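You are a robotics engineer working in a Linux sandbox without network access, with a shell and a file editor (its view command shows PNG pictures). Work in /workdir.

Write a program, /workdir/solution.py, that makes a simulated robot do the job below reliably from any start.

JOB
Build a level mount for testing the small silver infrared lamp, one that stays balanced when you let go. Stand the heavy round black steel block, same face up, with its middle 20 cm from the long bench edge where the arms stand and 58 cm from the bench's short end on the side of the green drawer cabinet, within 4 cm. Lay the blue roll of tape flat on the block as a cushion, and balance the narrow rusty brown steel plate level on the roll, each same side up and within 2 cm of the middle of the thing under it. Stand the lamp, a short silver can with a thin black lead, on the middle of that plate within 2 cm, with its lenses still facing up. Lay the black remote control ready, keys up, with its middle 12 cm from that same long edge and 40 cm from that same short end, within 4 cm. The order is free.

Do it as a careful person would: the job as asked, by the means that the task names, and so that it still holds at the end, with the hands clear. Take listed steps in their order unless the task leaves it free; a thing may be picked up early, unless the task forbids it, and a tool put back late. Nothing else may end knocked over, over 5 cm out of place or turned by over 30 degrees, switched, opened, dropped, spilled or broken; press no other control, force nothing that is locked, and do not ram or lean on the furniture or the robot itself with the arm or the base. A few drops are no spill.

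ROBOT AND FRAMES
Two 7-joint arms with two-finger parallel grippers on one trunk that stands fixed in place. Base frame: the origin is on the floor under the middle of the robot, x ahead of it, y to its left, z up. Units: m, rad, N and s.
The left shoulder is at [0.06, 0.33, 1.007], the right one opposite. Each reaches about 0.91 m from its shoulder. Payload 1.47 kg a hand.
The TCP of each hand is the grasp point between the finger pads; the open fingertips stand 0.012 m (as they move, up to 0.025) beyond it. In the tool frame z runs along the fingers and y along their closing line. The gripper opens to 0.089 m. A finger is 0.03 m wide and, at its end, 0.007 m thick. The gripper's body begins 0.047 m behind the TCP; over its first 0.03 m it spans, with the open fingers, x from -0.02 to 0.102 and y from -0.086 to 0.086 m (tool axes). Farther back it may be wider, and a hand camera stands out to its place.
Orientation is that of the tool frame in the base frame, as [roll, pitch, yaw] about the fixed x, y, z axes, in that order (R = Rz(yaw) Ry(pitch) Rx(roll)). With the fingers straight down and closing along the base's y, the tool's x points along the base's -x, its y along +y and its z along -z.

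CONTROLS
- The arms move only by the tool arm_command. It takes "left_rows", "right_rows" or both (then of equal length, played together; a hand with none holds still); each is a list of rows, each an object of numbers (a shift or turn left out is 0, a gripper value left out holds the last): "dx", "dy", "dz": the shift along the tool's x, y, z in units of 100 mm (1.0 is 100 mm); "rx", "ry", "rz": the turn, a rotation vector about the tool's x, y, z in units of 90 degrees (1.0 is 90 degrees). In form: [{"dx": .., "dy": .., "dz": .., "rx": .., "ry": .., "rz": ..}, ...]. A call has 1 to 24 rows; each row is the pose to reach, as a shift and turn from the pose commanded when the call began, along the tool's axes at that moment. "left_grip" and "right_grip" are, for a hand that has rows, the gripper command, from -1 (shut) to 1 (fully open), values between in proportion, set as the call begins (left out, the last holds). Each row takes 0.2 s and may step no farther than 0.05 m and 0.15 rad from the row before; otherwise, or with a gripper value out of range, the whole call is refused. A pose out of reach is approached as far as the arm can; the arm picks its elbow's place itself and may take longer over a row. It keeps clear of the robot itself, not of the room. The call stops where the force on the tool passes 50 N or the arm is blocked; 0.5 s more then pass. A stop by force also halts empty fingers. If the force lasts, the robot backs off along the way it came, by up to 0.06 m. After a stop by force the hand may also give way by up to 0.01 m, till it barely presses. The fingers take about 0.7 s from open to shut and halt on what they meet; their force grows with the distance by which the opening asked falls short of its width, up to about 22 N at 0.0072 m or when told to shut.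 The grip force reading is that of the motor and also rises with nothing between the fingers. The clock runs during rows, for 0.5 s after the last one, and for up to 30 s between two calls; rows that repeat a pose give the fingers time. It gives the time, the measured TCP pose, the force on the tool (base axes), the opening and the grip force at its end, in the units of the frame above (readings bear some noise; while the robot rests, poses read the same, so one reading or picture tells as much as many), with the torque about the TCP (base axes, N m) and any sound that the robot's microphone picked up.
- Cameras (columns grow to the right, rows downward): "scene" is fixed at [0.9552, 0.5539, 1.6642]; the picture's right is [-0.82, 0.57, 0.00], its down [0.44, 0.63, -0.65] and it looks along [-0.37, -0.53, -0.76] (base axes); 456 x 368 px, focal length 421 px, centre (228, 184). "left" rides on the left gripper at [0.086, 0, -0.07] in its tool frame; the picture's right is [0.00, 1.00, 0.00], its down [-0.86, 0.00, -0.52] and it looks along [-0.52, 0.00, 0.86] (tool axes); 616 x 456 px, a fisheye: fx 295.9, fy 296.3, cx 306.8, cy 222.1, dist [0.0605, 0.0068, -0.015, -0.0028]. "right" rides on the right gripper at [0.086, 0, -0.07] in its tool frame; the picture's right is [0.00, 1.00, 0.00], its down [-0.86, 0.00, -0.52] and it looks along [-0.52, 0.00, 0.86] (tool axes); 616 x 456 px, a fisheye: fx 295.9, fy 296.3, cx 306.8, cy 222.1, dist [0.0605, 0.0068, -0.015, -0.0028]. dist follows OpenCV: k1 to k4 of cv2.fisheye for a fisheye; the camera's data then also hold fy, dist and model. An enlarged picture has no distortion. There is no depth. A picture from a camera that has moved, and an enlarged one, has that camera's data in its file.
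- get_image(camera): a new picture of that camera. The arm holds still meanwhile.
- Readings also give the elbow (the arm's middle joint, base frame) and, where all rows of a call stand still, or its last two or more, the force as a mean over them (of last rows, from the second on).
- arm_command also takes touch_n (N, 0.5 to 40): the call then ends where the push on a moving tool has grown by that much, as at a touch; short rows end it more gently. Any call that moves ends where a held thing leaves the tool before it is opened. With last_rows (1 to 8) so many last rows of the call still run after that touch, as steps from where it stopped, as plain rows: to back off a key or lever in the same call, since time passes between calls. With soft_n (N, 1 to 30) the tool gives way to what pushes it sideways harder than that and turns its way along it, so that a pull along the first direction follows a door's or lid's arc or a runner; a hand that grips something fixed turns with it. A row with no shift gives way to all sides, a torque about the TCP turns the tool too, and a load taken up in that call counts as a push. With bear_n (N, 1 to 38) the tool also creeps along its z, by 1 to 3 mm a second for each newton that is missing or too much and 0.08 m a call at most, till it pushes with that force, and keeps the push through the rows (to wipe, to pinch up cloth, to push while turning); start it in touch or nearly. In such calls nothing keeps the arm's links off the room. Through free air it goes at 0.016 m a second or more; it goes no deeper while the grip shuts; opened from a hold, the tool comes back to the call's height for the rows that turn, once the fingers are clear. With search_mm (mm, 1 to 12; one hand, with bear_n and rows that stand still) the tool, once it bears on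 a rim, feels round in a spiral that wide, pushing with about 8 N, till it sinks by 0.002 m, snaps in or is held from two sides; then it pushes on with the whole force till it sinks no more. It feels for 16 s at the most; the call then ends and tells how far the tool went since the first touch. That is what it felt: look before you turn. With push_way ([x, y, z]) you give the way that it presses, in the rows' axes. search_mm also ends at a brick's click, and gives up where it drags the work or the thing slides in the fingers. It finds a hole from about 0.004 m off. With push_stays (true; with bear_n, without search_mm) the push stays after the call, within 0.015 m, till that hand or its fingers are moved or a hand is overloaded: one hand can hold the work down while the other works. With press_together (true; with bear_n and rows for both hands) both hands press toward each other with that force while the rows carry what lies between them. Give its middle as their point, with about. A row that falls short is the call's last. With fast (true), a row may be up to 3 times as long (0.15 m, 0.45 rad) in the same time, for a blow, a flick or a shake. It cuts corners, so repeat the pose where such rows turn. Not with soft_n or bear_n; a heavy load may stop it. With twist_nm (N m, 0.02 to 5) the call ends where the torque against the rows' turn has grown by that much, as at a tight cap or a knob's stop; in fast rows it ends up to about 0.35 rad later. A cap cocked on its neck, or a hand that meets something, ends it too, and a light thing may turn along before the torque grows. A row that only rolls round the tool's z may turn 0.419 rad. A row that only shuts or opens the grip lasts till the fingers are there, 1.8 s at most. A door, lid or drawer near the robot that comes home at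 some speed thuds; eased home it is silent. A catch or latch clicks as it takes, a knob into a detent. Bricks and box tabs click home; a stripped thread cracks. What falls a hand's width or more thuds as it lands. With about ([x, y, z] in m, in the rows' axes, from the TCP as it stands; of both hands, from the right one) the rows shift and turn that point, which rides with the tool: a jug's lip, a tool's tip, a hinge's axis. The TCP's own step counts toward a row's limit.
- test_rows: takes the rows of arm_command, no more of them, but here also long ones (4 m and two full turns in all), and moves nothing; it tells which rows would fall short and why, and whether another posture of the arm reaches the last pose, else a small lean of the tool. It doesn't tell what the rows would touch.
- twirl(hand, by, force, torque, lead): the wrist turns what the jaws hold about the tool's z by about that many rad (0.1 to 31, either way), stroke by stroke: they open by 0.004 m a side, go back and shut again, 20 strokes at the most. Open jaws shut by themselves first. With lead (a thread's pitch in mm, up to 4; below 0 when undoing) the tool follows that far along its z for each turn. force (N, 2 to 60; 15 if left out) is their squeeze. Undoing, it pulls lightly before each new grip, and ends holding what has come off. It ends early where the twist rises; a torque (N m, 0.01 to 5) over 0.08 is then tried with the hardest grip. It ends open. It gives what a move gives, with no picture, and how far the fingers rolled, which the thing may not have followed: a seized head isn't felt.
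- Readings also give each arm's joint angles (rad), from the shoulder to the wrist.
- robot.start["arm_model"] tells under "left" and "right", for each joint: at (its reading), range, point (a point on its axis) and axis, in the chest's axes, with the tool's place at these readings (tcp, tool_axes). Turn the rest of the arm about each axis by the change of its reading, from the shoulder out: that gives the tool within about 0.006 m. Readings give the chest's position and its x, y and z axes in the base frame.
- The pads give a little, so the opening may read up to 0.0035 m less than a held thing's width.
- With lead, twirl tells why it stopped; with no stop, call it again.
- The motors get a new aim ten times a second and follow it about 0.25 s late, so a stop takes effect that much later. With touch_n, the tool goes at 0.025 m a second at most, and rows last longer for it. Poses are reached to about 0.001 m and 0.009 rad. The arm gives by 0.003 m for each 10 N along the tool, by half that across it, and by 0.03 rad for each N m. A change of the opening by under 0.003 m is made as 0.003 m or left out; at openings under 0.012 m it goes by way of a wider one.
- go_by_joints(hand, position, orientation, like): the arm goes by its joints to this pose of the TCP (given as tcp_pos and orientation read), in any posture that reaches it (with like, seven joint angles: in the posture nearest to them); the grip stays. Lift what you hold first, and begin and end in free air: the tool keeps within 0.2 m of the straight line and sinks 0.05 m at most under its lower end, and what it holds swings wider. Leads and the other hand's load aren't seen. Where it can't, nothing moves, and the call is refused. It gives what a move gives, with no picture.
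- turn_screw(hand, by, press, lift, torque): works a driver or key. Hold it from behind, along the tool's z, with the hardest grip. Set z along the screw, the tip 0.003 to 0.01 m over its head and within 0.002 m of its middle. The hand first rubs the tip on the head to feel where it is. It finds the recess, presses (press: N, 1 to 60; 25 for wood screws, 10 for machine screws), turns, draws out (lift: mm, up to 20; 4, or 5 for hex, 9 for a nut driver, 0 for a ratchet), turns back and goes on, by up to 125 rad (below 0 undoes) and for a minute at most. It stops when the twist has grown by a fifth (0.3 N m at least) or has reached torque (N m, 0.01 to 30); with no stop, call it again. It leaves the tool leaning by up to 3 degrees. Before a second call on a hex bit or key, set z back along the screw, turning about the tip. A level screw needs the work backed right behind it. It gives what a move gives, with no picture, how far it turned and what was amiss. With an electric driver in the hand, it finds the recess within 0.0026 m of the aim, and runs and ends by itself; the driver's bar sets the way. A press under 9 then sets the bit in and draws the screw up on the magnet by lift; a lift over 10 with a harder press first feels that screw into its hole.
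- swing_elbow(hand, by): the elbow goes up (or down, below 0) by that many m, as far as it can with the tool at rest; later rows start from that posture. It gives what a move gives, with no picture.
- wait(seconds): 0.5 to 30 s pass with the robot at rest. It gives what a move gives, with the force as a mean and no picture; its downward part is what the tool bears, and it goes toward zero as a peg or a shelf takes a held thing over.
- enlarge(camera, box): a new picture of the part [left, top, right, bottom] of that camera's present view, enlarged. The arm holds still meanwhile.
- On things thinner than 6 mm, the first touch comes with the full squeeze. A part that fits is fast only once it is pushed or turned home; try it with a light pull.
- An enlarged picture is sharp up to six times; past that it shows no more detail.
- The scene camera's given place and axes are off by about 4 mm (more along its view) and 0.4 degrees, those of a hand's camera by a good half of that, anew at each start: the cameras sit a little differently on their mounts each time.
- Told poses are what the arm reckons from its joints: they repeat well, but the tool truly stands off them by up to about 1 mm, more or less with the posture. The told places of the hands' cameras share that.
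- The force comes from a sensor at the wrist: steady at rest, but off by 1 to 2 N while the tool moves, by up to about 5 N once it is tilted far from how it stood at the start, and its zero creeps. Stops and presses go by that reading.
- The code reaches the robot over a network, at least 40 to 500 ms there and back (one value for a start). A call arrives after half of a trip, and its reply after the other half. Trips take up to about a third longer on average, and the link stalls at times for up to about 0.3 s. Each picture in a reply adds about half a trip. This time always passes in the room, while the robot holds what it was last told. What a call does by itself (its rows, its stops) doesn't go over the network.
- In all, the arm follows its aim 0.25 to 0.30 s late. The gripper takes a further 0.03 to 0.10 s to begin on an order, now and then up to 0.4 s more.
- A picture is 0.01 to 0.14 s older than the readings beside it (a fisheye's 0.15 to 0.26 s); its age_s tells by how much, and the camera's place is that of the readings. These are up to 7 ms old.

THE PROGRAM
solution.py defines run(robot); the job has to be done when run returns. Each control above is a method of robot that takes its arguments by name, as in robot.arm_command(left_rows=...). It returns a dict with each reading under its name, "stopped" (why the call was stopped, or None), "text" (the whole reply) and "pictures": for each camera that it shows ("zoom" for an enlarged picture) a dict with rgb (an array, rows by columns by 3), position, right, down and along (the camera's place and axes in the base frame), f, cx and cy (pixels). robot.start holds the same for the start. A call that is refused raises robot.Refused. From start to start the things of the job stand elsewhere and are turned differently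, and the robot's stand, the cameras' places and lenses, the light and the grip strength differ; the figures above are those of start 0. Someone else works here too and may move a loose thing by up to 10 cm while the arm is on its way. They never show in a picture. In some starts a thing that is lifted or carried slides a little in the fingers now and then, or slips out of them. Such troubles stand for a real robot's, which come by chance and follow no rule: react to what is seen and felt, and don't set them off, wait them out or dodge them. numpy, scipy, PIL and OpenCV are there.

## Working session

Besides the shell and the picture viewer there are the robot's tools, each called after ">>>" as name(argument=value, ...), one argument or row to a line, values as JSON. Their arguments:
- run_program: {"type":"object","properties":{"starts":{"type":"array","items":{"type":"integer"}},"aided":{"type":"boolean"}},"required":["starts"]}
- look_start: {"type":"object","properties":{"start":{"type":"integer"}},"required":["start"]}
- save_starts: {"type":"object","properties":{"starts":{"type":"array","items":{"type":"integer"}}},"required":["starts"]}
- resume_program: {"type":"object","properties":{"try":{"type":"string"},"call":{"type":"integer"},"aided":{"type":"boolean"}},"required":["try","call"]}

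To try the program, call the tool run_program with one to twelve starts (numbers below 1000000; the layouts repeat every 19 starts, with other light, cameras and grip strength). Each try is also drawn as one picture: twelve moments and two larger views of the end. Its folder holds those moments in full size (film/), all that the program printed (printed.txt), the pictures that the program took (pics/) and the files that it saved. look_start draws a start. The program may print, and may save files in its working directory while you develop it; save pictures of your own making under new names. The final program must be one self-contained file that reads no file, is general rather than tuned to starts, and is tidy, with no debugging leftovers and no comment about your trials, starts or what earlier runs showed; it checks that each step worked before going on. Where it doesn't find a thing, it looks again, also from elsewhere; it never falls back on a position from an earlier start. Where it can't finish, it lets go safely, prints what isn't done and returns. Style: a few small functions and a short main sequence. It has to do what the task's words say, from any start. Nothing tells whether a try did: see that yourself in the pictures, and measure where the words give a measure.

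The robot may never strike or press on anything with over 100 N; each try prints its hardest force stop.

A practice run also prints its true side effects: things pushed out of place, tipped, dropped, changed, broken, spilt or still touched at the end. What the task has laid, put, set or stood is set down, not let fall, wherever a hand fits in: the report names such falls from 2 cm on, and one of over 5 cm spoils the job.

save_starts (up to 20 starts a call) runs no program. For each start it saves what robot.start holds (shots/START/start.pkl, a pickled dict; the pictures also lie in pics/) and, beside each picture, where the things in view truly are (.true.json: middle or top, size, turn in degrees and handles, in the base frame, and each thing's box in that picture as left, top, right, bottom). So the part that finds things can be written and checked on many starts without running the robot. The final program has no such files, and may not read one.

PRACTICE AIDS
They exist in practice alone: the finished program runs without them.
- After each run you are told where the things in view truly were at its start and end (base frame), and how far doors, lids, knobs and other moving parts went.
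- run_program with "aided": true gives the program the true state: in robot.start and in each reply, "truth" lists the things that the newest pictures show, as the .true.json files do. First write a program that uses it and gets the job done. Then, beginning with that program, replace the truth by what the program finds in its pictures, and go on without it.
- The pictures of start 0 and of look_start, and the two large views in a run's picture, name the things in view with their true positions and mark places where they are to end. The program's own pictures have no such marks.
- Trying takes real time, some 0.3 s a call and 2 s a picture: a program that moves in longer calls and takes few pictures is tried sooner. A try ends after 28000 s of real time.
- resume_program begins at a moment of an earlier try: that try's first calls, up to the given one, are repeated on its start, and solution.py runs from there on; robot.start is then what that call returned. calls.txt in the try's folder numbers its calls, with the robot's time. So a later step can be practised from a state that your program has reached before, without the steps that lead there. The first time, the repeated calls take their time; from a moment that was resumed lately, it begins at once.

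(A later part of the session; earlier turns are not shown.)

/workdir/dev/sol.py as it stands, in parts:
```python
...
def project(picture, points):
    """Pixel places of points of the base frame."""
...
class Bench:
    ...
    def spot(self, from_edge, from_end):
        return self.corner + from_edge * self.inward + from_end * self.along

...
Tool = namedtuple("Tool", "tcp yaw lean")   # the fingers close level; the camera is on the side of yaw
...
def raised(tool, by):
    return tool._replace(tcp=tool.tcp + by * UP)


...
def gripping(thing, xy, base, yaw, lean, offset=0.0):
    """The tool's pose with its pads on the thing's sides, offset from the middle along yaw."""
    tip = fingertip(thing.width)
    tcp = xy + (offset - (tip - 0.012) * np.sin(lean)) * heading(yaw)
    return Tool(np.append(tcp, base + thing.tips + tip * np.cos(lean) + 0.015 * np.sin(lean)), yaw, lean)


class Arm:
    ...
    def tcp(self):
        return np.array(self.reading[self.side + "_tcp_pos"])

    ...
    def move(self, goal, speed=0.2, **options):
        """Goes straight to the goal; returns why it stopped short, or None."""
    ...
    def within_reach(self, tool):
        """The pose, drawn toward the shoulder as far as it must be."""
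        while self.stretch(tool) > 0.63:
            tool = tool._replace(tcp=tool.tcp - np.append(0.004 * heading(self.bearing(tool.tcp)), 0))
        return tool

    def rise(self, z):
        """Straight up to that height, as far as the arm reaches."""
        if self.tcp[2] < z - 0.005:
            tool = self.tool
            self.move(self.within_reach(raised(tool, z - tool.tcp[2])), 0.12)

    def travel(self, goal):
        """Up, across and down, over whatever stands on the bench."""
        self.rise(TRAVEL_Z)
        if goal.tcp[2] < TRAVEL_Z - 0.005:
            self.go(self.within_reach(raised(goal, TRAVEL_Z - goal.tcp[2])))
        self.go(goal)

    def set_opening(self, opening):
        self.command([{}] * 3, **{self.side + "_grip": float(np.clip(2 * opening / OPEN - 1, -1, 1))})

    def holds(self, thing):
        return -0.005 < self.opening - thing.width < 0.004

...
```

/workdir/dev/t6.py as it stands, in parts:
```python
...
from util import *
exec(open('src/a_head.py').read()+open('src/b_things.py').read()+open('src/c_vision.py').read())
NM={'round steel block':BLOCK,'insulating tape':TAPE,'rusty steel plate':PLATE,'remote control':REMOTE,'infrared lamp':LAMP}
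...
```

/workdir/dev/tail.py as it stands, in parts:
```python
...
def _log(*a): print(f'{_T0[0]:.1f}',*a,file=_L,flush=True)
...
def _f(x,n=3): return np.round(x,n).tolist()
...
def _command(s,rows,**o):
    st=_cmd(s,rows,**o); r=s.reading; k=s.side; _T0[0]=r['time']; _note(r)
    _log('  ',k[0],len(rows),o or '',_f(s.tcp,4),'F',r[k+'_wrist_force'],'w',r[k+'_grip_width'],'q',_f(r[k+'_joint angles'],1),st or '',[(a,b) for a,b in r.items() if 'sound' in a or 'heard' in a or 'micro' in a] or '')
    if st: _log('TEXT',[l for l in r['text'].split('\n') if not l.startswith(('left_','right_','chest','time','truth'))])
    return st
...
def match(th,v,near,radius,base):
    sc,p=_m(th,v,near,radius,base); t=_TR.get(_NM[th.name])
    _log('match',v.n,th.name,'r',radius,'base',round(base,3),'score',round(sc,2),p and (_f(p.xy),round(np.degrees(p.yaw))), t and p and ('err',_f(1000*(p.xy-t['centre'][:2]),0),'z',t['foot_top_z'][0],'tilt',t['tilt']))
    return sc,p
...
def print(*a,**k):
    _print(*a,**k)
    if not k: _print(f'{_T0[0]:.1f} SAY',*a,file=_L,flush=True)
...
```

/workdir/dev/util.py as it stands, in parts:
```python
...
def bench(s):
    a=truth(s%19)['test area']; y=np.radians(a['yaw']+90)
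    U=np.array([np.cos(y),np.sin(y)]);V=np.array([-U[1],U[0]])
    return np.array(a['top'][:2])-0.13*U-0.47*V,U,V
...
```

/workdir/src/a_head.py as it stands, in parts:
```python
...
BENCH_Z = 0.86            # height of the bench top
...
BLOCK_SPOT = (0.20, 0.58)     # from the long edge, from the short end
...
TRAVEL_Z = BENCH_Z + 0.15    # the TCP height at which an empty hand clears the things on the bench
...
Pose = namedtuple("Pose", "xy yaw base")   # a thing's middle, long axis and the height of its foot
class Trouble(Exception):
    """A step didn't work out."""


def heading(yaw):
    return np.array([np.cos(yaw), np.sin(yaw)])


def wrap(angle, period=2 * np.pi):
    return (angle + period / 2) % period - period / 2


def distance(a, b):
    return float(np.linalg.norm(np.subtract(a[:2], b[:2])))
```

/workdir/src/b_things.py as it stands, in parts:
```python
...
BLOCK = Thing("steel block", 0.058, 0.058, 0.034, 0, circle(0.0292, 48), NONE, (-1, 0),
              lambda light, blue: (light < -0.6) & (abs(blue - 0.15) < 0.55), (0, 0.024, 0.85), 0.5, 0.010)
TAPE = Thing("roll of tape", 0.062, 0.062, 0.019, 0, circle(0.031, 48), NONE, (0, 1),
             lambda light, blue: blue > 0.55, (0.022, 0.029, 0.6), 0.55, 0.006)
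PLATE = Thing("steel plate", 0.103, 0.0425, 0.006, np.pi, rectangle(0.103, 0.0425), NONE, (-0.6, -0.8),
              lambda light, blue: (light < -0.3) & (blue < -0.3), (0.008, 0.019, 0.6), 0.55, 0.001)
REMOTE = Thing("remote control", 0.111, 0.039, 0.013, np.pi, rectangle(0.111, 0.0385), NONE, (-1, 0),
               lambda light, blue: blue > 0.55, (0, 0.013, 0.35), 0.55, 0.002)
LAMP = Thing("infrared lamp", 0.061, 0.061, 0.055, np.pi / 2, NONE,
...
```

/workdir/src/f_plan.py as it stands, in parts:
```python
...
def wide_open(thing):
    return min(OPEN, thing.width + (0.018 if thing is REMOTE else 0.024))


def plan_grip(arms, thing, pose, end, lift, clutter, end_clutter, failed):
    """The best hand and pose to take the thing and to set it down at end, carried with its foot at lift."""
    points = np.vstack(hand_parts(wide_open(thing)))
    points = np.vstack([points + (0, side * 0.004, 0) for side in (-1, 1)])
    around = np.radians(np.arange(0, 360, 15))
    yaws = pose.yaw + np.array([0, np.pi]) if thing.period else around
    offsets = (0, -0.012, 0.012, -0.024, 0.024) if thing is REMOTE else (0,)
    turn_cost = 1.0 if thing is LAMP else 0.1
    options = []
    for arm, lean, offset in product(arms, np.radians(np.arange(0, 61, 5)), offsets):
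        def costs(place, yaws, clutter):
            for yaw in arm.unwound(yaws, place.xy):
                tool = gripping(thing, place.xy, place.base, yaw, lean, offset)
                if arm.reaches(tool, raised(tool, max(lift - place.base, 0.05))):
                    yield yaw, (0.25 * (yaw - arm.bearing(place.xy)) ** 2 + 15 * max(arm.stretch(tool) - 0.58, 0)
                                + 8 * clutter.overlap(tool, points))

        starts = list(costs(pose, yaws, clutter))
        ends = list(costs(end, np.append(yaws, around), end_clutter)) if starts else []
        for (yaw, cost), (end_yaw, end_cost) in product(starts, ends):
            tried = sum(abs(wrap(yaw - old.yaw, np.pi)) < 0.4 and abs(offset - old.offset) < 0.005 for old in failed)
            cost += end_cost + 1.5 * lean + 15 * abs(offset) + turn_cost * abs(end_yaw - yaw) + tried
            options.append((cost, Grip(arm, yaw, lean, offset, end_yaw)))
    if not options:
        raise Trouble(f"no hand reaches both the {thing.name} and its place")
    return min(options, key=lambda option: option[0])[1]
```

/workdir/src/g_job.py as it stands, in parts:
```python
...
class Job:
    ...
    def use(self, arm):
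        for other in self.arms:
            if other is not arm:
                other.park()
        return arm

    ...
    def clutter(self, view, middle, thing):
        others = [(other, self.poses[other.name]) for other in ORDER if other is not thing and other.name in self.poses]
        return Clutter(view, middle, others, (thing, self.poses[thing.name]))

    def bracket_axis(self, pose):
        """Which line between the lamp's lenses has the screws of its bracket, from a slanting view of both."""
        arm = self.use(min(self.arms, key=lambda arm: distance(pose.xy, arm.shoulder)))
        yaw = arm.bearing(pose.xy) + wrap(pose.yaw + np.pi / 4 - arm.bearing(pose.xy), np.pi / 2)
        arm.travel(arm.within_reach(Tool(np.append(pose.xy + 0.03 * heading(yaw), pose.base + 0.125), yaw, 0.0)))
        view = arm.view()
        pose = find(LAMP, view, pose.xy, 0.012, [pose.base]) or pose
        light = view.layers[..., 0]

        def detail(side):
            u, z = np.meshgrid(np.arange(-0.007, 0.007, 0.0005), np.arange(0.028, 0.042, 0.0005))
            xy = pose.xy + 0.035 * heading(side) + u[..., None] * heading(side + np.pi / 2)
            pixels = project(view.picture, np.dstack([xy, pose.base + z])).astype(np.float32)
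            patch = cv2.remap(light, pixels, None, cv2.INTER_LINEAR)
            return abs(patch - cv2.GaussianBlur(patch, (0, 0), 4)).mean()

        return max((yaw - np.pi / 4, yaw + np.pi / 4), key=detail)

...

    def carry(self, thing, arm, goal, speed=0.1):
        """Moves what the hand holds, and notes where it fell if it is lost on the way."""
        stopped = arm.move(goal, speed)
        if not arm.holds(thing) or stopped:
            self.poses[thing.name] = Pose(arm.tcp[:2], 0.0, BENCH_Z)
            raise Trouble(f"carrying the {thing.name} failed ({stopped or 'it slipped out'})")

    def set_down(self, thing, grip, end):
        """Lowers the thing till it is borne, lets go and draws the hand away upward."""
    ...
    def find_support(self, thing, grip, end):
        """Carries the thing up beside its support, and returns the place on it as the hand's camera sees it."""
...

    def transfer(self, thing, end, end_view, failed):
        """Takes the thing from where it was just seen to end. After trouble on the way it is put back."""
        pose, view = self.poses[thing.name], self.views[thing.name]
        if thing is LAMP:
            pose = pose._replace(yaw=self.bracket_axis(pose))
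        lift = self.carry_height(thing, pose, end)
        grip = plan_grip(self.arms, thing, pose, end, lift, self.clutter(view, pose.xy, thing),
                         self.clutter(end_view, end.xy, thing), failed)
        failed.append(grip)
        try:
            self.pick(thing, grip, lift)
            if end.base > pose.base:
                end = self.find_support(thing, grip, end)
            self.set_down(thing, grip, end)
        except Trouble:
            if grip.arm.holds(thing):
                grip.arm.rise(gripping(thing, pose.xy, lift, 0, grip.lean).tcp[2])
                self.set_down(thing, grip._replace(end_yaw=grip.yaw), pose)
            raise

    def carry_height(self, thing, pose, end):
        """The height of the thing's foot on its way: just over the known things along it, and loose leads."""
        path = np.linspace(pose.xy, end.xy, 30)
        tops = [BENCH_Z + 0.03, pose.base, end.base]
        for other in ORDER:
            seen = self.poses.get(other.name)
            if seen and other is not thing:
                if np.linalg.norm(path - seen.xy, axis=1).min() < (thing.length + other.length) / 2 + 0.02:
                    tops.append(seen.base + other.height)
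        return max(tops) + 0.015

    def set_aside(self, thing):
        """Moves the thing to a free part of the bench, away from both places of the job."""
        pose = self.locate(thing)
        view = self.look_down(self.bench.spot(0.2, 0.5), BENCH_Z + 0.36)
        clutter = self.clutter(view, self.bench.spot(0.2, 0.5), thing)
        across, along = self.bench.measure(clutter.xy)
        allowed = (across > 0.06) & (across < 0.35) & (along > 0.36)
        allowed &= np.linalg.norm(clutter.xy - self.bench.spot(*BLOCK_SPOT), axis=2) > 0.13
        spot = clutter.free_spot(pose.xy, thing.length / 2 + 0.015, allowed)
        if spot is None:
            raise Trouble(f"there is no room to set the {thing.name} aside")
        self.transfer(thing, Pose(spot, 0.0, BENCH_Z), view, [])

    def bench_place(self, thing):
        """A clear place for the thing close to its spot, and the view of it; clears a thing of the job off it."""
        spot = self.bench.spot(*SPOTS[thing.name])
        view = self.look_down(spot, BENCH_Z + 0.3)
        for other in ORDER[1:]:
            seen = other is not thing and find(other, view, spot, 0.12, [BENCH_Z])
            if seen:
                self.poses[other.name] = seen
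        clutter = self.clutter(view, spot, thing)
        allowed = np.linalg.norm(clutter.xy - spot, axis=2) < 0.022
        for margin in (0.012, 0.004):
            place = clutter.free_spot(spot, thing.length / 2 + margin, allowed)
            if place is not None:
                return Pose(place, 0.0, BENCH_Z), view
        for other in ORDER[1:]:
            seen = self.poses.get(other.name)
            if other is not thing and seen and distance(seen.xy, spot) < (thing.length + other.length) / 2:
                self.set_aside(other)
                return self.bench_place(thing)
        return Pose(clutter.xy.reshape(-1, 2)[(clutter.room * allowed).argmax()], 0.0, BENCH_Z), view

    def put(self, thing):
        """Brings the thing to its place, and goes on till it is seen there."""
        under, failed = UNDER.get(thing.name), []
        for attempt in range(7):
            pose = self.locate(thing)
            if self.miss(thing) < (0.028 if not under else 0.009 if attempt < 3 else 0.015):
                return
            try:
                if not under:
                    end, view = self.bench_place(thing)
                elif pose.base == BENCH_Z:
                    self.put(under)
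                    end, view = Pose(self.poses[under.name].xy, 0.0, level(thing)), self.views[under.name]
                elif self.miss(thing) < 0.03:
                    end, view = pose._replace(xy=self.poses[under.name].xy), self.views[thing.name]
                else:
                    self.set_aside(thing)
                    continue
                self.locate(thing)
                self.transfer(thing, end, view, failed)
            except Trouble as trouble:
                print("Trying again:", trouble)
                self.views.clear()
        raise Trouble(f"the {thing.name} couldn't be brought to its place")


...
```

View /workdir/dev/h.png

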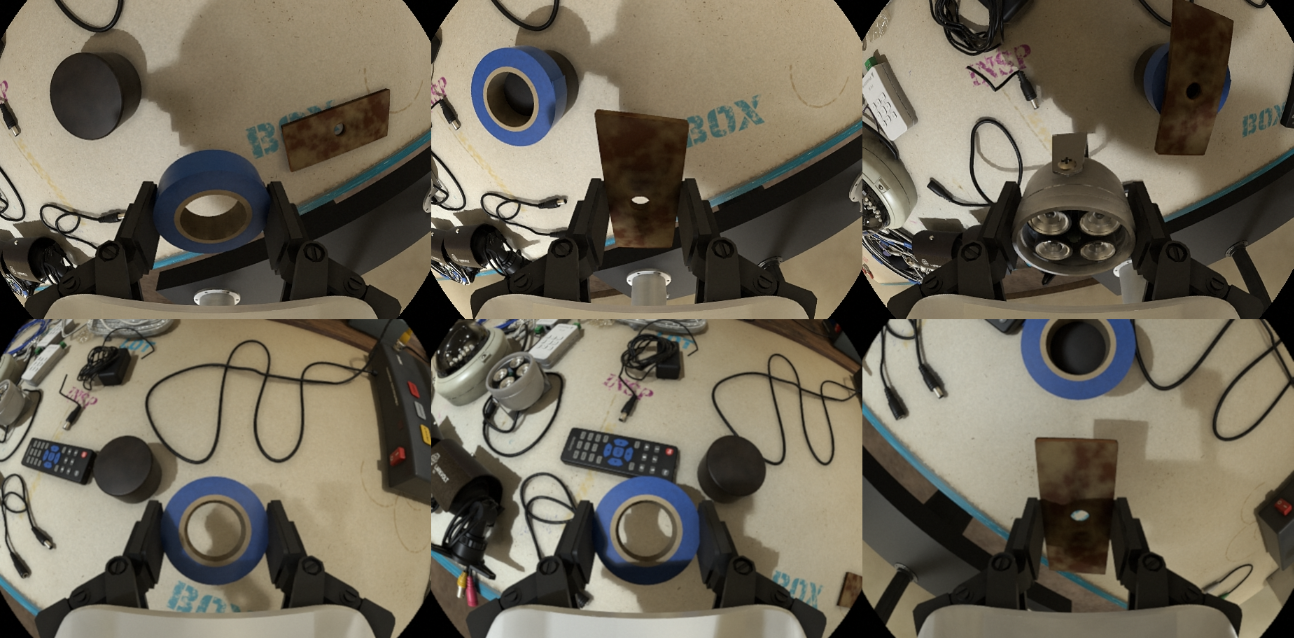

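```bash
cd /workdir && cp -r src dev/src_v1 && python3 - <<'E'
import re
def sub(path,a,b):
    s=open(path).read(); assert s.count(a)==1,(path,a,s.count(a)); open(path,'w').write(s.replace(a,b))
sub('src/a_head.py','''    """A step didn't work out."""
''','''    """A step didn't work out."""


class BadGrip(Trouble):
    """This way of taking a thing doesn't fit."""
''')
sub('src/b_things.py','0.5, 0.010)','0.5, 0.007)')
sub('src/b_things.py','0.55, 0.006)','0.55, 0.003)')
sub('src/b_things.py','0.55, 0.001)','0.55, 0.0)')
sub('src/b_things.py','0.55, 0.002)','0.55, 0.001)')
sub('src/f_plan.py','''    yaws = pose.yaw + np.array([0, np.pi]) if thing.period else around
    offsets = (0, -0.012, 0.012, -0.024, 0.024) if thing is REMOTE else (0,)
''','''    yaws = pose.yaw + np.arange(0, 2 * np.pi, thing.period) if thing.period else around
    offsets = np.linspace(-0.048, 0.048, 9) if thing.length > thing.width else [0.0]
''')
sub('src/f_plan.py','''15 * abs(offset) + turn_cost * abs(end_yaw - yaw) + tried''','''800 * offset ** 2 + turn_cost * abs(end_yaw - yaw) + 2 * tried''')
s=open('src/g_job.py').read()
a=s.index('    def bracket_axis'); b=s.index('    def carry(self')
s=s[:a]+'''    def confirm(self, thing, arm, pose, share):
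        """The thing's middle as the hand at it sees it, with that share of its outline in view."""
        score, seen = match(thing, arm.view(), pose.xy, 0.04, pose.base)
        if score < share * thing.sure or distance(seen.xy, pose.xy) > 0.01:
            raise Trouble(f"the {thing.name} is no longer where it was")
        return seen.xy

    def pick(self, thing, grip, pose, lift):
        """Feels down around the thing, grips it and lifts its foot to that height."""
        arm = self.use(grip.arm)
        self.views.clear()
        arm.rise(TRAVEL_Z)
        arm.set_opening(wide_open(thing))
        tool = gripping(thing, pose.xy, pose.base, grip.yaw, grip.lean, grip.offset)
        arm.travel(arm.within_reach(raised(tool, max(thing.height - thing.tips + 0.025, 0.055))))
        pose = pose._replace(xy=(pose.xy + self.confirm(thing, arm, pose, 0.8)) / 2)
        tool = gripping(thing, pose.xy, pose.base, grip.yaw, grip.lean, grip.offset)
        arm.move(raised(tool, thing.height - thing.tips + 0.015), 0.025, touch_n=6)
        arm.move(tool, 0.02, touch_n=6)
        if arm.tcp[2] - tool.tcp[2] > 0.002:
            arm.move(tool, 0.008, touch_n=6)
        self.confirm(thing, arm, pose, 0.5)
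        if arm.tcp[2] - tool.tcp[2] > min(0.5 * thing.height, 0.01):
            raise BadGrip(f"a finger met something beside the {thing.name}")
        arm.set_opening(0)
        if not arm.holds(thing):
            arm.set_opening(wide_open(thing))
            raise BadGrip(f"the fingers didn't close on the sides of the {thing.name}")
        self.carry(thing, arm, raised(tool, lift - pose.base), 0.06)

'''+s[b:]
a=s.index('    def transfer'); b=s.index('    def carry_height')
s=s[:a]+'''    def transfer(self, thing, end, end_view, failed):
        """Takes the thing from where it was just seen to end. After trouble on the way it is put back."""
        pose, view = self.poses[thing.name], self.views[thing.name]
        lift = self.carry_height(thing, pose, end)
        grip = plan_grip(self.arms, thing, pose, end, lift, self.clutter(view, pose.xy, thing),
                         self.clutter(end_view, end.xy, thing), failed)
        if end.base > BENCH_Z and abs(grip.offset) > 0.02:   # held by its end it may droop
            return self.set_aside(thing, failed)
        try:
            self.pick(thing, grip, pose, lift)
            if end.base > pose.base:
                end = self.find_support(thing, grip, end)
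            self.set_down(thing, grip, end)
        except BadGrip:
            failed.append(grip)
            raise
        except Trouble:
            if grip.arm.holds(thing):
                grip.arm.rise(gripping(thing, pose.xy, lift, 0, grip.lean).tcp[2])
                self.set_down(thing, grip._replace(end_yaw=grip.yaw), pose)
            raise

'''+s[b:]
s=s.replace('def set_aside(self, thing):','def set_aside(self, thing, failed):').replace('self.transfer(thing, Pose(spot, 0.0, BENCH_Z), view, [])','self.transfer(thing, Pose(spot, 0.0, BENCH_Z), view, failed)').replace('self.set_aside(other)','self.set_aside(other, [])').replace('''                    self.set_aside(thing)
''','''                    self.set_aside(thing, failed)
''').replace('for attempt in range(7):','for attempt in range(10):')
open('src/g_job.py','w').write(s)
E
cat > dev/chaos.py <<'E'

# ---- practice only: staged drops beside the stack, to exercise the recovery
_rng=np.random.default_rng()
_todo={n:1 for n in CHAOS}
_carry=Job.carry
def _ccarry(s,thing,arm,goal,speed=0.1):
    global _rng
    if _todo.get(thing.name) and speed==0.08 and distance(goal.tcp,arm.tcp)>0.07 and distance(goal.tcp,s.bench.spot(*BLOCK_SPOT))<0.04:
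        _rng=np.random.default_rng(int(abs(arm.tcp[0]*1e6)))
        _todo[thing.name]-=1
        d=_rng.uniform(*CHAOS[thing.name]); t=arm.tool; sh=1-d/distance(goal.tcp,arm.tcp)
        mid=Tool(*(a+sh*(b-a) for a,b in zip(t,goal)))
        arm.move(mid,speed); arm.set_opening(thing.width+0.006); arm.set_opening(0)
        _log('CHAOS',thing.name,round(d,3),'dir-yaw',round(np.degrees(wrap(np.arctan2(*(goal.tcp-t.tcp)[1::-1])-goal.yaw))))
        goal=arm.tool
    return _carry(s,thing,arm,goal,speed)
Job.carry=_ccarry
E
cat > build.sh <<'E'
#!/bin/bash
cd /workdir; cat src/[a-z]_*.py > solution.py; cp solution.py dev/sol.py
[ "$1" = dev ] && cat dev/tail.py >> solution.py
[ -n "$2" ] && { echo "CHAOS=$2"; cat dev/chaos.py; } >> solution.py
python3 -c "import ast;ast.parse(open('/workdir/solution.py').read())"; wc -l solution.py
E
python3 - <<'E'
p='/workdir/dev/tail.py'; s=open(p).read()
s=s.replace("'q',_f(r[k+'_joint angles'],1)","'q',_f(r[k+'_joint angles'],1),'ez',round(r[k+'_elbow'][2],2)")
open(p,'w').write(s)
E
cat > dev/lg.sh <<'E'
#!/bin/bash
sed "s/'//g; s/stopped in row[^;]*: /STOP /; s/; the commanded.*//; s/ q \[[^]]*\] ez [0-9.]*//" $1/log.txt | grep -v TEXT | cut -c1-${2:-140}
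E
chmod +x dev/lg.sh; ./build.sh dev "{'steel plate':(0.032,0.075)}"
```

```text
823 solution.py
```

>>> run_program(
  starts=[8,10,12,13,14,16],
  aided=true,
)

```text
start 8: the program ran to its end; ended at 181 s after 99 calls; force stops 0; side effects: rusty plate tipped; tape doesn't lie flat; picture: runs/008_start8/film.png
truly, at the start (base frame, m): round steel block middle [0.657, -0.007, 0.881], turned -53.0 degrees; test area top [0.51, -0.08, 0.86], turned -90.0 degrees; insulating tape middle [0.744, -0.085, 0.875], turned -121.0 degrees; rusty steel plate middle [0.494, -0.152, 0.863], turned -90.0 degrees; infrared lamp middle [0.618, 0.277, 0.895], turned -90.0 degrees; remote control middle [0.697, 0.212, 0.866], turned -90.0 degrees; camera stand middle [0.448, 0.244, 0.893], turned to -0.0 degrees (shut 0.0, open 70.0); extension jack middle [0.436, 0.143, 0.866], turned 173.0 degrees; extension plug middle [0.481, 0.115, 0.865], turned -14.0 degrees; pink power jack middle [0.386, 0.251, 0.866], turned -169.0 degrees; black power lead middle [0.414, 0.256, 0.869]; black video lead middle [0.414, 0.262, 0.868]; wing nut middle [0.475, 0.239, 0.873], turned to -0.0 degrees (shut 0.0, open 90.0); camera B2 video jack middle [0.387, 0.265, 0.867], turned 180.0 degrees; black extension lead middle [0.497, 0.188, 0.863]; bullet camera middle [0.489, 0.285, 0.892], turned -104.0 degrees
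truly, at the end (base frame, m): round steel block middle [0.577, 0.029, 0.877], turned -53.0 degrees; test area top [0.51, -0.08, 0.86], turned -90.0 degrees; insulating tape middle [0.571, 0.071, 0.889], turned -79.0 degrees; rusty steel plate middle [0.586, -0.015, 0.88], turned -159.0 degrees; infrared lamp middle [0.618, 0.277, 0.895], turned -90.0 degrees; remote control middle [0.697, 0.212, 0.866], turned -90.0 degrees; white terminal plug middle [0.466, 0.544, 0.889], turned 123.0 degrees; big hank's outer power plug middle [0.47, 0.527, 0.887], turned 91.0 degrees; marker pen middle [0.428, -0.41, 0.869], turned -87.0 degrees; camera B1 video jack middle [0.44, 0.466, 0.867], turned 67.0 degrees; red power jack middle [0.447, 0.478, 0.867], turned 142.0 degrees; suction cup middle [0.425, 0.597, 0.885], turned -90.0 degrees; camera stand middle [0.467, 0.369, 0.891], turned to 4.6 degrees (shut 0.0, open 70.0); wing nut middle [0.496, 0.362, 0.91], turned to 0.0 degrees (shut 0.0, open 90.0); big hank's outer white video plug middle [0.487, 0.544, 0.89], turned 75.0 degrees; thin white lead middle [0.494, 0.521, 0.889]
truly, parts that move: camera stand turns from 0 (shut) to 70 (open) degrees: -0 at the start, -0 to 4.6 on the way, 4.6 at the end; wing nut turns from 0 (shut) to 90 (open) degrees: -0 at the start, -0 to -0 on the way, 0 at the end; recorder switch turns from -12 (shut) to 12 (open) degrees: -12 at the start, -12 to -12 on the way, -12 at the end; erase button slides from 0 (shut) to 2 (open) mm: -0 at the start, -0 to -0 on the way, -0 at the end; snapshot button slides from 0 (shut) to 2 (open) mm: -0 at the start, -0 to -0 on the way, -0 at the end; wing nut turns from 0 (shut) to 90 (open) degrees: -0 at the start, -0 to -0 on the way,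 -0 at the end; wing nut turns from 0 (shut) to 90 (open) degrees: 0 at the start, 0 to 0 on the way, 0 at the end; lamp bracket turns from 0 (shut) to 80 (open) degrees: 0 at the start, 0 to 0 on the way, 0 at the end
Trying again: carrying the steel plate failed (it slipped out)
Not finished: the steel plate wasn't found

start 10: the program ran to its end; ended at 1634 s after 1005 calls; force stops 0; side effects: tape doesn't lie flat; picture: runs/008_start10/film.png
truly, at the start (base frame, m): round steel block middle [0.778, 0.058, 0.877], turned -88.0 degrees; test area top [0.56, -0.03, 0.86], turned -90.0 degrees; insulating tape middle [0.733, -0.104, 0.873], turned -49.0 degrees; rusty steel plate middle [0.52, -0.03, 0.863], turned -90.0 degrees; infrared lamp middle [0.668, 0.327, 0.895], turned -90.0 degrees; remote control middle [0.747, 0.262, 0.866], turned -90.0 degrees; extension jack middle [0.486, 0.193, 0.866], turned 173.0 degrees; pink power jack middle [0.436, 0.301, 0.866], turned -169.0 degrees; camera stand middle [0.498, 0.294, 0.893], turned to -0.0 degrees (shut 0.0, open 70.0); camera B2 video jack middle [0.437, 0.315, 0.867], turned 180.0 degrees; black power lead middle [0.464, 0.306, 0.869]; extension plug middle [0.531, 0.165, 0.865], turned -14.0 degrees; wing nut middle [0.525, 0.289, 0.873], turned to -0.0 degrees (shut 0.0, open 90.0); black extension lead middle [0.547, 0.238, 0.863]; bullet camera middle [0.539, 0.335, 0.892], turned -104.0 degrees; wing nut middle [0.546, 0.411, 0.91], turned to 0.0 degrees (shut 0.0, open 90.0)
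truly, at the end (base frame, m): round steel block middle [0.629, 0.08, 0.877], turned -93.0 degrees; test area top [0.56, -0.03, 0.86], turned -90.0 degrees; insulating tape middle [0.668, 0.088, 0.89], turned 21.0 degrees; rusty steel plate middle [0.594, 0.042, 0.863], turned -28.0 degrees; infrared lamp middle [0.668, 0.327, 0.895], turned -90.0 degrees; remote control middle [0.747, 0.262, 0.866], turned -90.0 degrees; camera stand middle [0.517, 0.419, 0.891], turned to 4.6 degrees (shut 0.0, open 70.0); wing nut middle [0.546, 0.411, 0.91], turned to 0.0 degrees (shut 0.0, open 90.0); camera B1 video jack middle [0.49, 0.516, 0.867], turned 67.0 degrees; red power jack middle [0.497, 0.528, 0.867], turned 142.0 degrees; marker pen middle [0.478, -0.36, 0.869], turned -87.0 degrees; big hank's outer power plug middle [0.52, 0.577, 0.887], turned 91.0 degrees; camera B2 video jack middle [0.437, 0.315, 0.867], turned 180.0 degrees; white terminal plug middle [0.516, 0.594, 0.889], turned 123.0 degrees; pink power jack middle [0.436, 0.301, 0.866], turned -169.0 degrees; bullet camera middle [0.563, 0.454, 0.892], turned -113.0 degrees
truly, parts that move: camera stand turns from 0 (shut) to 70 (open) degrees: -0 at the start, -0 to 4.6 on the way, 4.6 at the end; wing nut turns from 0 (shut) to 90 (open) degrees: -0 at the start, -0 to -0 on the way, -0 at the end; wing nut turns from 0 (shut) to 90 (open) degrees: 0 at the start, 0 to 0 on the way, 0 at the end; wing nut turns from 0 (shut) to 90 (open) degrees: 0 at the start, 0 to 0 on the way, 0 at the end; recorder switch turns from -12 (shut) to 12 (open) degrees: -12 at the start, -12 to -12 on the way, -12 at the end; erase button slides from 0 (shut) to 2 (open) mm: -0 at the start, -0 to -0 on the way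, -0 at the end; snapshot button slides from 0 (shut) to 2 (open) mm: -0 at the start, -0 to -0 on the way, -0 at the end; record button slides from 0 (shut) to 2 (open) mm: -0 at the start, -0 to -0 on the way, -0 at the end
r where it was
Trying again: the roll of tape is no longer where it was
Trying again: the roll of tape is no longer where it was
Trying again: the roll of tape is no longer where it was
Trying again: the roll of tape is no longer where it was
Trying again: the roll of tape is no longer where it was
Trying again: the roll of tape is no longer where it was
Trying again: the roll of tape is no longer where it was
Trying again: the roll of tape is no longer where it was
Trying again: the roll of tape couldn't be brought to its place
Trying again: the roll of tape is no longer where it was
Trying again: the roll of tape is no longer where it was
Trying again: the roll of tape is no longer where it was
Trying again: the roll of tape is no longer where it was
Trying again: the roll of tape is no longer where it was
Trying again: the roll of tape is no longer where it was
Trying again: the roll of tape is no longer where it was
Trying again: the roll of tape is no longer where it was
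Trying again: the roll of tape is no longer where it was
Trying again: the roll of tape is no longer where it was
Trying again: the roll of tape couldn't be brought to its place
Trying again: the roll of tape is no longer where it was
Trying again: the roll of tape is no longer where it was
Trying again: the roll of tape is no longer where it was
Trying again: the roll of tape is no longer where it was
Trying again: the roll of tape is no longer where it was
Trying again: the roll of tape is no longer where it was
Trying again: the roll of tape is no longer where it was
Trying again: the roll of tape is no longer where it was
Trying again: the roll of tape is no longer where it was
Trying again: the roll of tape is no longer where it was
Trying again: the roll of tape couldn't be brought to its place
Trying again: the roll of tape is no longer where it was
Trying again: the roll of tape is no longer where it was
Trying again: the roll of tape is no longer where it was
Trying again: the roll of tape is no longer where it was
Trying again: the roll of tape is no longer where it was
Trying again: the roll of tape is no longer where it was
Trying again: the roll of tape is no longer where it was
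Trying again: the roll of tape is no longer where it was
Trying again: the roll of tape is no longer where it was
Trying again: the roll of tape is no longer where it was
Trying again: the roll of tape couldn't be brought to its place
Not finished: the steel plate couldn't be brought to its place

start 12: the program ran to its end; ended at 330 s after 214 calls; force stops 0; side effects: none; picture: runs/008_start12/film.png
truly, at the start (base frame, m): round steel block middle [0.639, -0.096, 0.881], turned 8.0 degrees; test area top [0.51, -0.08, 0.86], turned -90.0 degrees; insulating tape middle [0.798, -0.165, 0.872], turned -104.0 degrees; rusty steel plate middle [0.522, -0.141, 0.863], turned -90.0 degrees; infrared lamp middle [0.618, 0.277, 0.895], turned -90.0 degrees; remote control middle [0.697, 0.212, 0.866], turned -90.0 degrees; camera stand middle [0.448, 0.244, 0.893], turned to -0.0 degrees (shut 0.0, open 70.0); extension jack middle [0.436, 0.143, 0.866], turned 173.0 degrees; pink power jack middle [0.386, 0.251, 0.866], turned -169.0 degrees; black power lead middle [0.414, 0.256, 0.869]; camera B2 video jack middle [0.387, 0.265, 0.867], turned 180.0 degrees; black video lead middle [0.414, 0.262, 0.868]; wing nut middle [0.475, 0.239, 0.873], turned to -0.0 degrees (shut 0.0, open 90.0); extension plug middle [0.481, 0.115, 0.865], turned -14.0 degrees; black extension lead middle [0.497, 0.188, 0.863]; bullet camera middle [0.489, 0.285, 0.892], turned -104.0 degrees
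truly, at the end (base frame, m): round steel block middle [0.579, 0.031, 0.877], turned 8.0 degrees; test area top [0.51, -0.08, 0.86], turned -90.0 degrees; insulating tape middle [0.583, 0.03, 0.903], turned -162.0 degrees; rusty steel plate middle [0.585, 0.03, 0.916], turned -37.0 degrees; infrared lamp middle [0.584, 0.034, 0.953], turned -89.0 degrees; remote control middle [0.497, -0.147, 0.866], turned -120.0 degrees; white terminal plug middle [0.466, 0.544, 0.889], turned 123.0 degrees; marker pen middle [0.428, -0.41, 0.869], turned -87.0 degrees; big hank's outer power plug middle [0.47, 0.527, 0.887], turned 91.0 degrees; camera B1 video jack middle [0.44, 0.466, 0.867], turned 67.0 degrees; red power jack middle [0.447, 0.478, 0.867], turned 142.0 degrees; camera stand middle [0.467, 0.369, 0.891], turned to 4.6 degrees (shut 0.0, open 70.0); wing nut middle [0.496, 0.362, 0.91], turned to 0.0 degrees (shut 0.0, open 90.0); big hank's outer white video plug middle [0.487, 0.544, 0.89], turned 75.0 degrees; thin white lead middle [0.506, 0.513, 0.892]; small hook middle [0.409, 0.626, 0.886], turned -90.0 degrees
truly, parts that move: camera stand turns from 0 (shut) to 70 (open) degrees: -0 at the start, -0 to 4.6 on the way, 4.6 at the end; wing nut turns from 0 (shut) to 90 (open) degrees: -0 at the start, -0 to -0 on the way, 0 at the end; recorder switch turns from -12 (shut) to 12 (open) degrees: -12 at the start, -12 to -12 on the way, -12 at the end; erase button slides from 0 (shut) to 2 (open) mm: -0 at the start, -0 to -0 on the way, -0 at the end; snapshot button slides from 0 (shut) to 2 (open) mm: -0 at the start, -0 to -0 on the way, -0 at the end; wing nut turns from 0 (shut) to 90 (open) degrees: -0 at the start, -0 to -0 on the way, -0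 at the end; wing nut turns from 0 (shut) to 90 (open) degrees: 0 at the start, 0 to 0 on the way, 0 at the end; lamp bracket turns from 0 (shut) to 80 (open) degrees: 0 at the start, 0 to 0.6 on the way, 0.6 at the end
Trying again: carrying the steel plate failed (stopped in row 6 (right hand): the held thing left the tool; the commanded pose is now the measured one)
Trying again: carrying the steel plate failed (it slipped out)
Trying again: carrying the remote control failed (stopped in row 7 (left hand): the held thing left the tool; the commanded pose is now the measured one)
Done.

start 13: the program ran to its end; ended at 322 s after 184 calls; force stops 0; side effects: none; picture: runs/008_start13/film.png
truly, at the start (base frame, m): round steel block middle [0.797, -0.02, 0.88], turned -66.0 degrees; test area top [0.51, -0.08, 0.86], turned -90.0 degrees; insulating tape middle [0.696, -0.102, 0.872], turned -105.0 degrees; rusty steel plate middle [0.488, -0.207, 0.863], turned -90.0 degrees; infrared lamp middle [0.618, 0.277, 0.895], turned -90.0 degrees; remote control middle [0.697, 0.212, 0.866], turned -90.0 degrees; camera stand middle [0.448, 0.244, 0.893], turned to -0.0 degrees (shut 0.0, open 70.0); extension jack middle [0.436, 0.143, 0.866], turned 173.0 degrees; pink power jack middle [0.386, 0.251, 0.866], turned -169.0 degrees; black power lead middle [0.414, 0.256, 0.869]; extension plug middle [0.481, 0.115, 0.865], turned -14.0 degrees; camera B2 video jack middle [0.387, 0.265, 0.867], turned 180.0 degrees; black video lead middle [0.414, 0.262, 0.868]; wing nut middle [0.475, 0.239, 0.873], turned to -0.0 degrees (shut 0.0, open 90.0); black extension lead middle [0.497, 0.188, 0.863]; bullet camera middle [0.489, 0.285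, 0.892], turned -104.0 degrees
truly, at the end (base frame, m): round steel block middle [0.576, 0.028, 0.877], turned -68.0 degrees; test area top [0.51, -0.08, 0.86], turned -90.0 degrees; insulating tape middle [0.578, 0.025, 0.903], turned -109.0 degrees; rusty steel plate middle [0.577, 0.021, 0.916], turned -130.0 degrees; infrared lamp middle [0.576, 0.024, 0.953], turned -90.0 degrees; remote control middle [0.498, -0.15, 0.866], turned -119.0 degrees; white terminal plug middle [0.466, 0.544, 0.889], turned 123.0 degrees; big hank's outer power plug middle [0.47, 0.527, 0.887], turned 91.0 degrees; marker pen middle [0.428, -0.41, 0.869], turned -87.0 degrees; camera B1 video jack middle [0.44, 0.466, 0.867], turned 67.0 degrees; red power jack middle [0.447, 0.478, 0.867], turned 142.0 degrees; camera stand middle [0.467, 0.369, 0.891], turned to 4.6 degrees (shut 0.0, open 70.0); wing nut middle [0.496, 0.362, 0.91], turned to 0.0 degrees (shut 0.0, open 90.0); big hank's outer white video plug middle [0.487, 0.544, 0.89], turned 75.0 degrees; small hook middle [0.409, 0.626, 0.886], turned -90.0 degrees; thin white lead middle [0.506, 0.513, 0.892]
truly, parts that move: camera stand turns from 0 (shut) to 70 (open) degrees: -0 at the start, -0 to 4.6 on the way, 4.6 at the end; wing nut turns from 0 (shut) to 90 (open) degrees: -0 at the start, -0 to -0 on the way, 0 at the end; recorder switch turns from -12 (shut) to 12 (open) degrees: -12 at the start, -12 to -12 on the way, -12 at the end; erase button slides from 0 (shut) to 2 (open) mm: -0 at the start, -0 to -0 on the way, -0 at the end; snapshot button slides from 0 (shut) to 2 (open) mm: -0 at the start, -0 to -0 on the way, -0 at the end; wing nut turns from 0 (shut) to 90 (open) degrees: -0 at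 the start, -0 to -0 on the way, -0 at the end; wing nut turns from 0 (shut) to 90 (open) degrees: 0 at the start, 0 to 0 on the way, 0 at the end; lamp bracket turns from 0 (shut) to 80 (open) degrees: 0 at the start, -0.7 to 0 on the way, -0.7 at the end
Trying again: carrying the roll of tape failed (stopped in row 5 (right hand): the held thing left the tool; the commanded pose is now the measured one)
Trying again: carrying the steel plate failed (stopped in row 8 (right hand): the held thing left the tool; the commanded pose is now the measured one)
Trying again: carrying the steel plate failed (it slipped out)
Done.

start 14: the program ran to its end; ended at 387 s after 223 calls; force stops 0; side effects: none; picture: runs/008_start14/film.png
truly, at the start (base frame, m): round steel block middle [0.842, -0.134, 0.88], turned -64.0 degrees; test area top [0.56, -0.08, 0.86], turned -90.0 degrees; insulating tape middle [0.7, -0.088, 0.874], turned 161.0 degrees; rusty steel plate middle [0.478, -0.187, 0.863], turned -90.0 degrees; infrared lamp middle [0.668, 0.277, 0.895], turned -90.0 degrees; remote control middle [0.747, 0.212, 0.866], turned -90.0 degrees; camera stand middle [0.498, 0.244, 0.893], turned to -0.0 degrees (shut 0.0, open 70.0); pink power jack middle [0.436, 0.251, 0.866], turned -169.0 degrees; camera B2 video jack middle [0.437, 0.265, 0.867], turned 180.0 degrees; extension jack middle [0.486, 0.143, 0.866], turned 173.0 degrees; black power lead middle [0.464, 0.256, 0.869]; black video lead middle [0.464, 0.262, 0.868]; wing nut middle [0.525, 0.239, 0.873], turned to -0.0 degrees (shut 0.0, open 90.0); extension plug middle [0.531, 0.115, 0.865], turned -14.0 degrees; bullet camera middle [0.539, 0.285, 0.892], turned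 -104.0 degrees; black extension lead middle [0.547, 0.188, 0.863]
truly, at the end (base frame, m): round steel block middle [0.629, 0.031, 0.877], turned -67.0 degrees; test area top [0.56, -0.08, 0.86], turned -90.0 degrees; insulating tape middle [0.63, 0.039, 0.903], turned 27.0 degrees; rusty steel plate middle [0.63, 0.039, 0.916], turned -36.0 degrees; infrared lamp middle [0.628, 0.045, 0.953], turned -89.0 degrees; remote control middle [0.55, -0.151, 0.866], turned -120.0 degrees; marker pen middle [0.478, -0.41, 0.869], turned -87.0 degrees; camera B1 video jack middle [0.49, 0.466, 0.867], turned 67.0 degrees; white terminal plug middle [0.516, 0.544, 0.889], turned 123.0 degrees; red power jack middle [0.497, 0.478, 0.867], turned 142.0 degrees; big hank's outer power plug middle [0.52, 0.527, 0.887], turned 91.0 degrees; small hook middle [0.459, 0.626, 0.886], turned -90.0 degrees; camera stand middle [0.517, 0.369, 0.891], turned to 4.6 degrees (shut 0.0, open 70.0); thin black lead middle [0.478, 0.629, 0.889]; big hank's outer white video plug middle [0.537, 0.544, 0.89], turned 75.0 degrees; wing nut middle [0.546, 0.361, 0.91], turned to 0.0 degrees (shut 0.0, open 90.0)
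truly, parts that move: camera stand turns from 0 (shut) to 70 (open) degrees: -0 at the start, -0 to 4.6 on the way, 4.6 at the end; wing nut turns from 0 (shut) to 90 (open) degrees: -0 at the start, -0 to -0 on the way, 0 at the end; recorder switch turns from -12 (shut) to 12 (open) degrees: -12 at the start, -12 to -12 on the way, -12 at the end; erase button slides from 0 (shut) to 2 (open) mm: -0 at the start, -0 to -0 on the way, -0 at the end; snapshot button slides from 0 (shut) to 2 (open) mm: -0 at the start, -0 to -0 on the way, -0 at the end; record button slides from 0 (shut) to 2 (open) mm: -0 at the start, -0 to -0 on the way, -0 at the end; wing nut turns from 0 (shut) to 90 (open) degrees: -0 at the start, -0 to -0 on the way, -0 at the end; wing nut turns from 0 (shut) to 90 (open) degrees: 0 at the start, 0 to 0 on the way, 0 at the end
Trying again: carrying the steel plate failed (it slipped out)
Trying again: the steel plate is no longer where it was
Done.

start 16: the program ran to its end; ended at 1086 s after 806 calls; force stops 0; side effects: test video lead was pushed out of place; rusty plate was dropped, not set down; tape doesn't lie flat; picture: runs/008_start16/film.png
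truly, at the start (base frame, m): round steel block middle [0.619, -0.009, 0.88], turned 56.0 degrees; test area top [0.51, -0.08, 0.86], turned -90.0 degrees; insulating tape middle [0.741, -0.039, 0.873], turned -145.0 degrees; rusty steel plate middle [0.454, -0.096, 0.863], turned -90.0 degrees; infrared lamp middle [0.618, 0.277, 0.895], turned -90.0 degrees; remote control middle [0.697, 0.212, 0.866], turned -90.0 degrees; camera stand middle [0.448, 0.244, 0.893], turned to -0.0 degrees (shut 0.0, open 70.0); pink power jack middle [0.386, 0.251, 0.866], turned -169.0 degrees; camera B2 video jack middle [0.387, 0.266, 0.867], turned -180.0 degrees; black power lead middle [0.414, 0.256, 0.869]; black video lead middle [0.414, 0.262, 0.868]; extension jack middle [0.436, 0.144, 0.866], turned 173.0 degrees; wing nut middle [0.475, 0.24, 0.873], turned to -0.0 degrees (shut 0.0, open 90.0); bullet camera middle [0.489, 0.285, 0.892], turned -104.0 degrees; extension plug middle [0.481, 0.115, 0.865], turned -14.0 degrees; black extension lead middle [0.497, 0.188, 0.863]
truly, at the end (base frame, m): round steel block middle [0.576, 0.03, 0.877], turned 57.0 degrees; test area top [0.51, -0.08, 0.86], turned -90.0 degrees; insulating tape middle [0.533, 0.025, 0.893], turned 168.0 degrees; rusty steel plate middle [0.51, 0.056, 0.863], turned -126.0 degrees; infrared lamp middle [0.618, 0.277, 0.895], turned -90.0 degrees; remote control middle [0.697, 0.212, 0.866], turned -90.0 degrees; white terminal plug middle [0.466, 0.544, 0.889], turned 123.0 degrees; big hank's outer power plug middle [0.47, 0.527, 0.887], turned 91.0 degrees; camera B1 video jack middle [0.44, 0.466, 0.867], turned 67.0 degrees; marker pen middle [0.428, -0.41, 0.869], turned -87.0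 degrees; red power jack middle [0.447, 0.478, 0.867], turned 143.0 degrees; camera stand middle [0.466, 0.369, 0.891], turned to 4.6 degrees (shut 0.0, open 70.0); wing nut middle [0.496, 0.362, 0.91], turned to 0.0 degrees (shut 0.0, open 90.0); big hank's outer white video plug middle [0.487, 0.544, 0.89], turned 75.0 degrees; small hook middle [0.409, 0.626, 0.886], turned -90.0 degrees; thin white lead middle [0.506, 0.513, 0.892]
truly, parts that move: camera stand turns from 0 (shut) to 70 (open) degrees: -0 at the start, -0 to 4.6 on the way, 4.6 at the end; wing nut turns from 0 (shut) to 90 (open) degrees: -0 at the start, -0 to -0 on the way, 0 at the end; recorder switch turns from -12 (shut) to 12 (open) degrees: -12 at the start, -12 to -12 on the way, -12 at the end; erase button slides from 0 (shut) to 2 (open) mm: -0 at the start, -0 to -0 on the way, -0 at the end; snapshot button slides from 0 (shut) to 2 (open) mm: -0 at the start, -0 to -0 on the way, -0 at the end; wing nut turns from 0 (shut) to 90 (open) degrees: -0 at the start, -0 to -0 on the way, -0 at the end; wing nut turns from 0 (shut) to 90 (open) degrees: 0 at the start, 0 to 0 on the way, 0 at the end; lamp bracket turns from 0 (shut) to 80 (open) degrees: 0 at the start, 0 to 0 on the way, 0 at the end
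r where it was
Trying again: the roll of tape is no longer where it was
Trying again: the roll of tape is no longer where it was
Trying again: the roll of tape is no longer where it was
Trying again: the roll of tape is no longer where it was
Trying again: the roll of tape is no longer where it was
Trying again: the roll of tape is no longer where it was
Trying again: the roll of tape is no longer where it was
Trying again: the roll of tape is no longer where it was
Trying again: the roll of tape couldn't be brought to its place
Trying again: the roll of tape is no longer where it was
Trying again: the roll of tape is no longer where it was
Trying again: the roll of tape is no longer where it was
Trying again: the roll of tape is no longer where it was
Trying again: the roll of tape is no longer where it was
Trying again: the roll of tape is no longer where it was
Trying again: the roll of tape is no longer where it was
Trying again: the roll of tape is no longer where it was
Trying again: the roll of tape is no longer where it was
Trying again: the roll of tape is no longer where it was
Trying again: the roll of tape couldn't be brought to its place
Trying again: the roll of tape is no longer where it was
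Trying again: the roll of tape is no longer where it was
Trying again: the roll of tape is no longer where it was
Trying again: the roll of tape is no longer where it was
Trying again: the roll of tape is no longer where it was
Trying again: the roll of tape is no longer where it was
Trying again: the roll of tape is no longer where it was
Trying again: the roll of tape is no longer where it was
Trying again: the roll of tape is no longer where it was
Trying again: the roll of tape is no longer where it was
Trying again: the roll of tape couldn't be brought to its place
Trying again: the roll of tape is no longer where it was
Trying again: the roll of tape is no longer where it was
Trying again: the roll of tape is no longer where it was
Trying again: the roll of tape is no longer where it was
Trying again: the roll of tape is no longer where it was
Trying again: the roll of tape is no longer where it was
Trying again: the roll of tape is no longer where it was
Trying again: the roll of tape is no longer where it was
Trying again: the roll of tape is no longer where it was
Trying again: the roll of tape is no longer where it was
Trying again: the roll of tape couldn't be brought to its place
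Not finished: the steel plate couldn't be brought to its place
```

```bash
cd /workdir && grep -H CHAOS runs/008_*/log.txt; cat > dev/after.py <<'E'
import sys,pickle,re,numpy as np,cv2
sys.path.insert(0,'dev'); import sol as S
ims=[]
for d in sys.argv[1:]:
    V=pickle.load(open(d+'/views.pkl','rb')); L=open(d+'/log.txt').read()
    for part in L.split('CHAOS')[1:]:
        n=int(re.search(r'match (\d+)',part)[1]); p,parts,tr=V[n]
        c=np.array(tr['round steel block']['centre']); px=S.project(p,c).astype(int)
        im=cv2.getRectSubPix(np.ascontiguousarray(p['rgb'][...,::-1]),(240,240),(float(px[0]),float(px[1])))
        im=cv2.resize(im,(400,400)); cv2.putText(im,d[-8:],(5,20),0,.7,(0,255,255),2); ims.append(im)
        print(d,part.split('\n')[0],[(k[:10],t['tilt'],round(t['centre'][2],3)) for k,t in tr.items() if t['tilt']>8])
while len(ims)%3: ims.append(ims[0]*0)
cv2.imwrite('dev/h.png',np.vstack([np.hstack(ims[i:i+3]) for i in range(0,len(ims),3)]))
E
python3 dev/after.py runs/008_*
```

```text
runs/008_start10/log.txt:161.7 CHAOS steel plate 0.036 dir-yaw 53
runs/008_start12/log.txt:142.3 CHAOS steel plate 0.057 dir-yaw 53
runs/008_start13/log.txt:175.2 CHAOS steel plate 0.065 dir-yaw 54
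runs/008_start14/log.txt:134.7 CHAOS steel plate 0.037 dir-yaw 55
runs/008_start16/log.txt:130.2 CHAOS steel plate 0.054 dir-yaw -55
runs/008_start8/log.txt:134.3 CHAOS steel plate 0.052 dir-yaw 55
runs/008_start10  steel plate 0.036 dir-yaw 53 [('insulating', 52, 0.89)]
runs/008_start12  steel plate 0.057 dir-yaw 53 [('insulating', 180, 0.903)]
runs/008_start13  steel plate 0.065 dir-yaw 54 []
runs/008_start14  steel plate 0.037 dir-yaw 55 [('insulating', 175, 0.872)]
runs/008_start16  steel plate 0.054 dir-yaw -55 []
runs/008_start8  steel plate 0.052 dir-yaw 55 [('insulating', 48, 0.889), ('rusty stee', 48, 0.88)]
```

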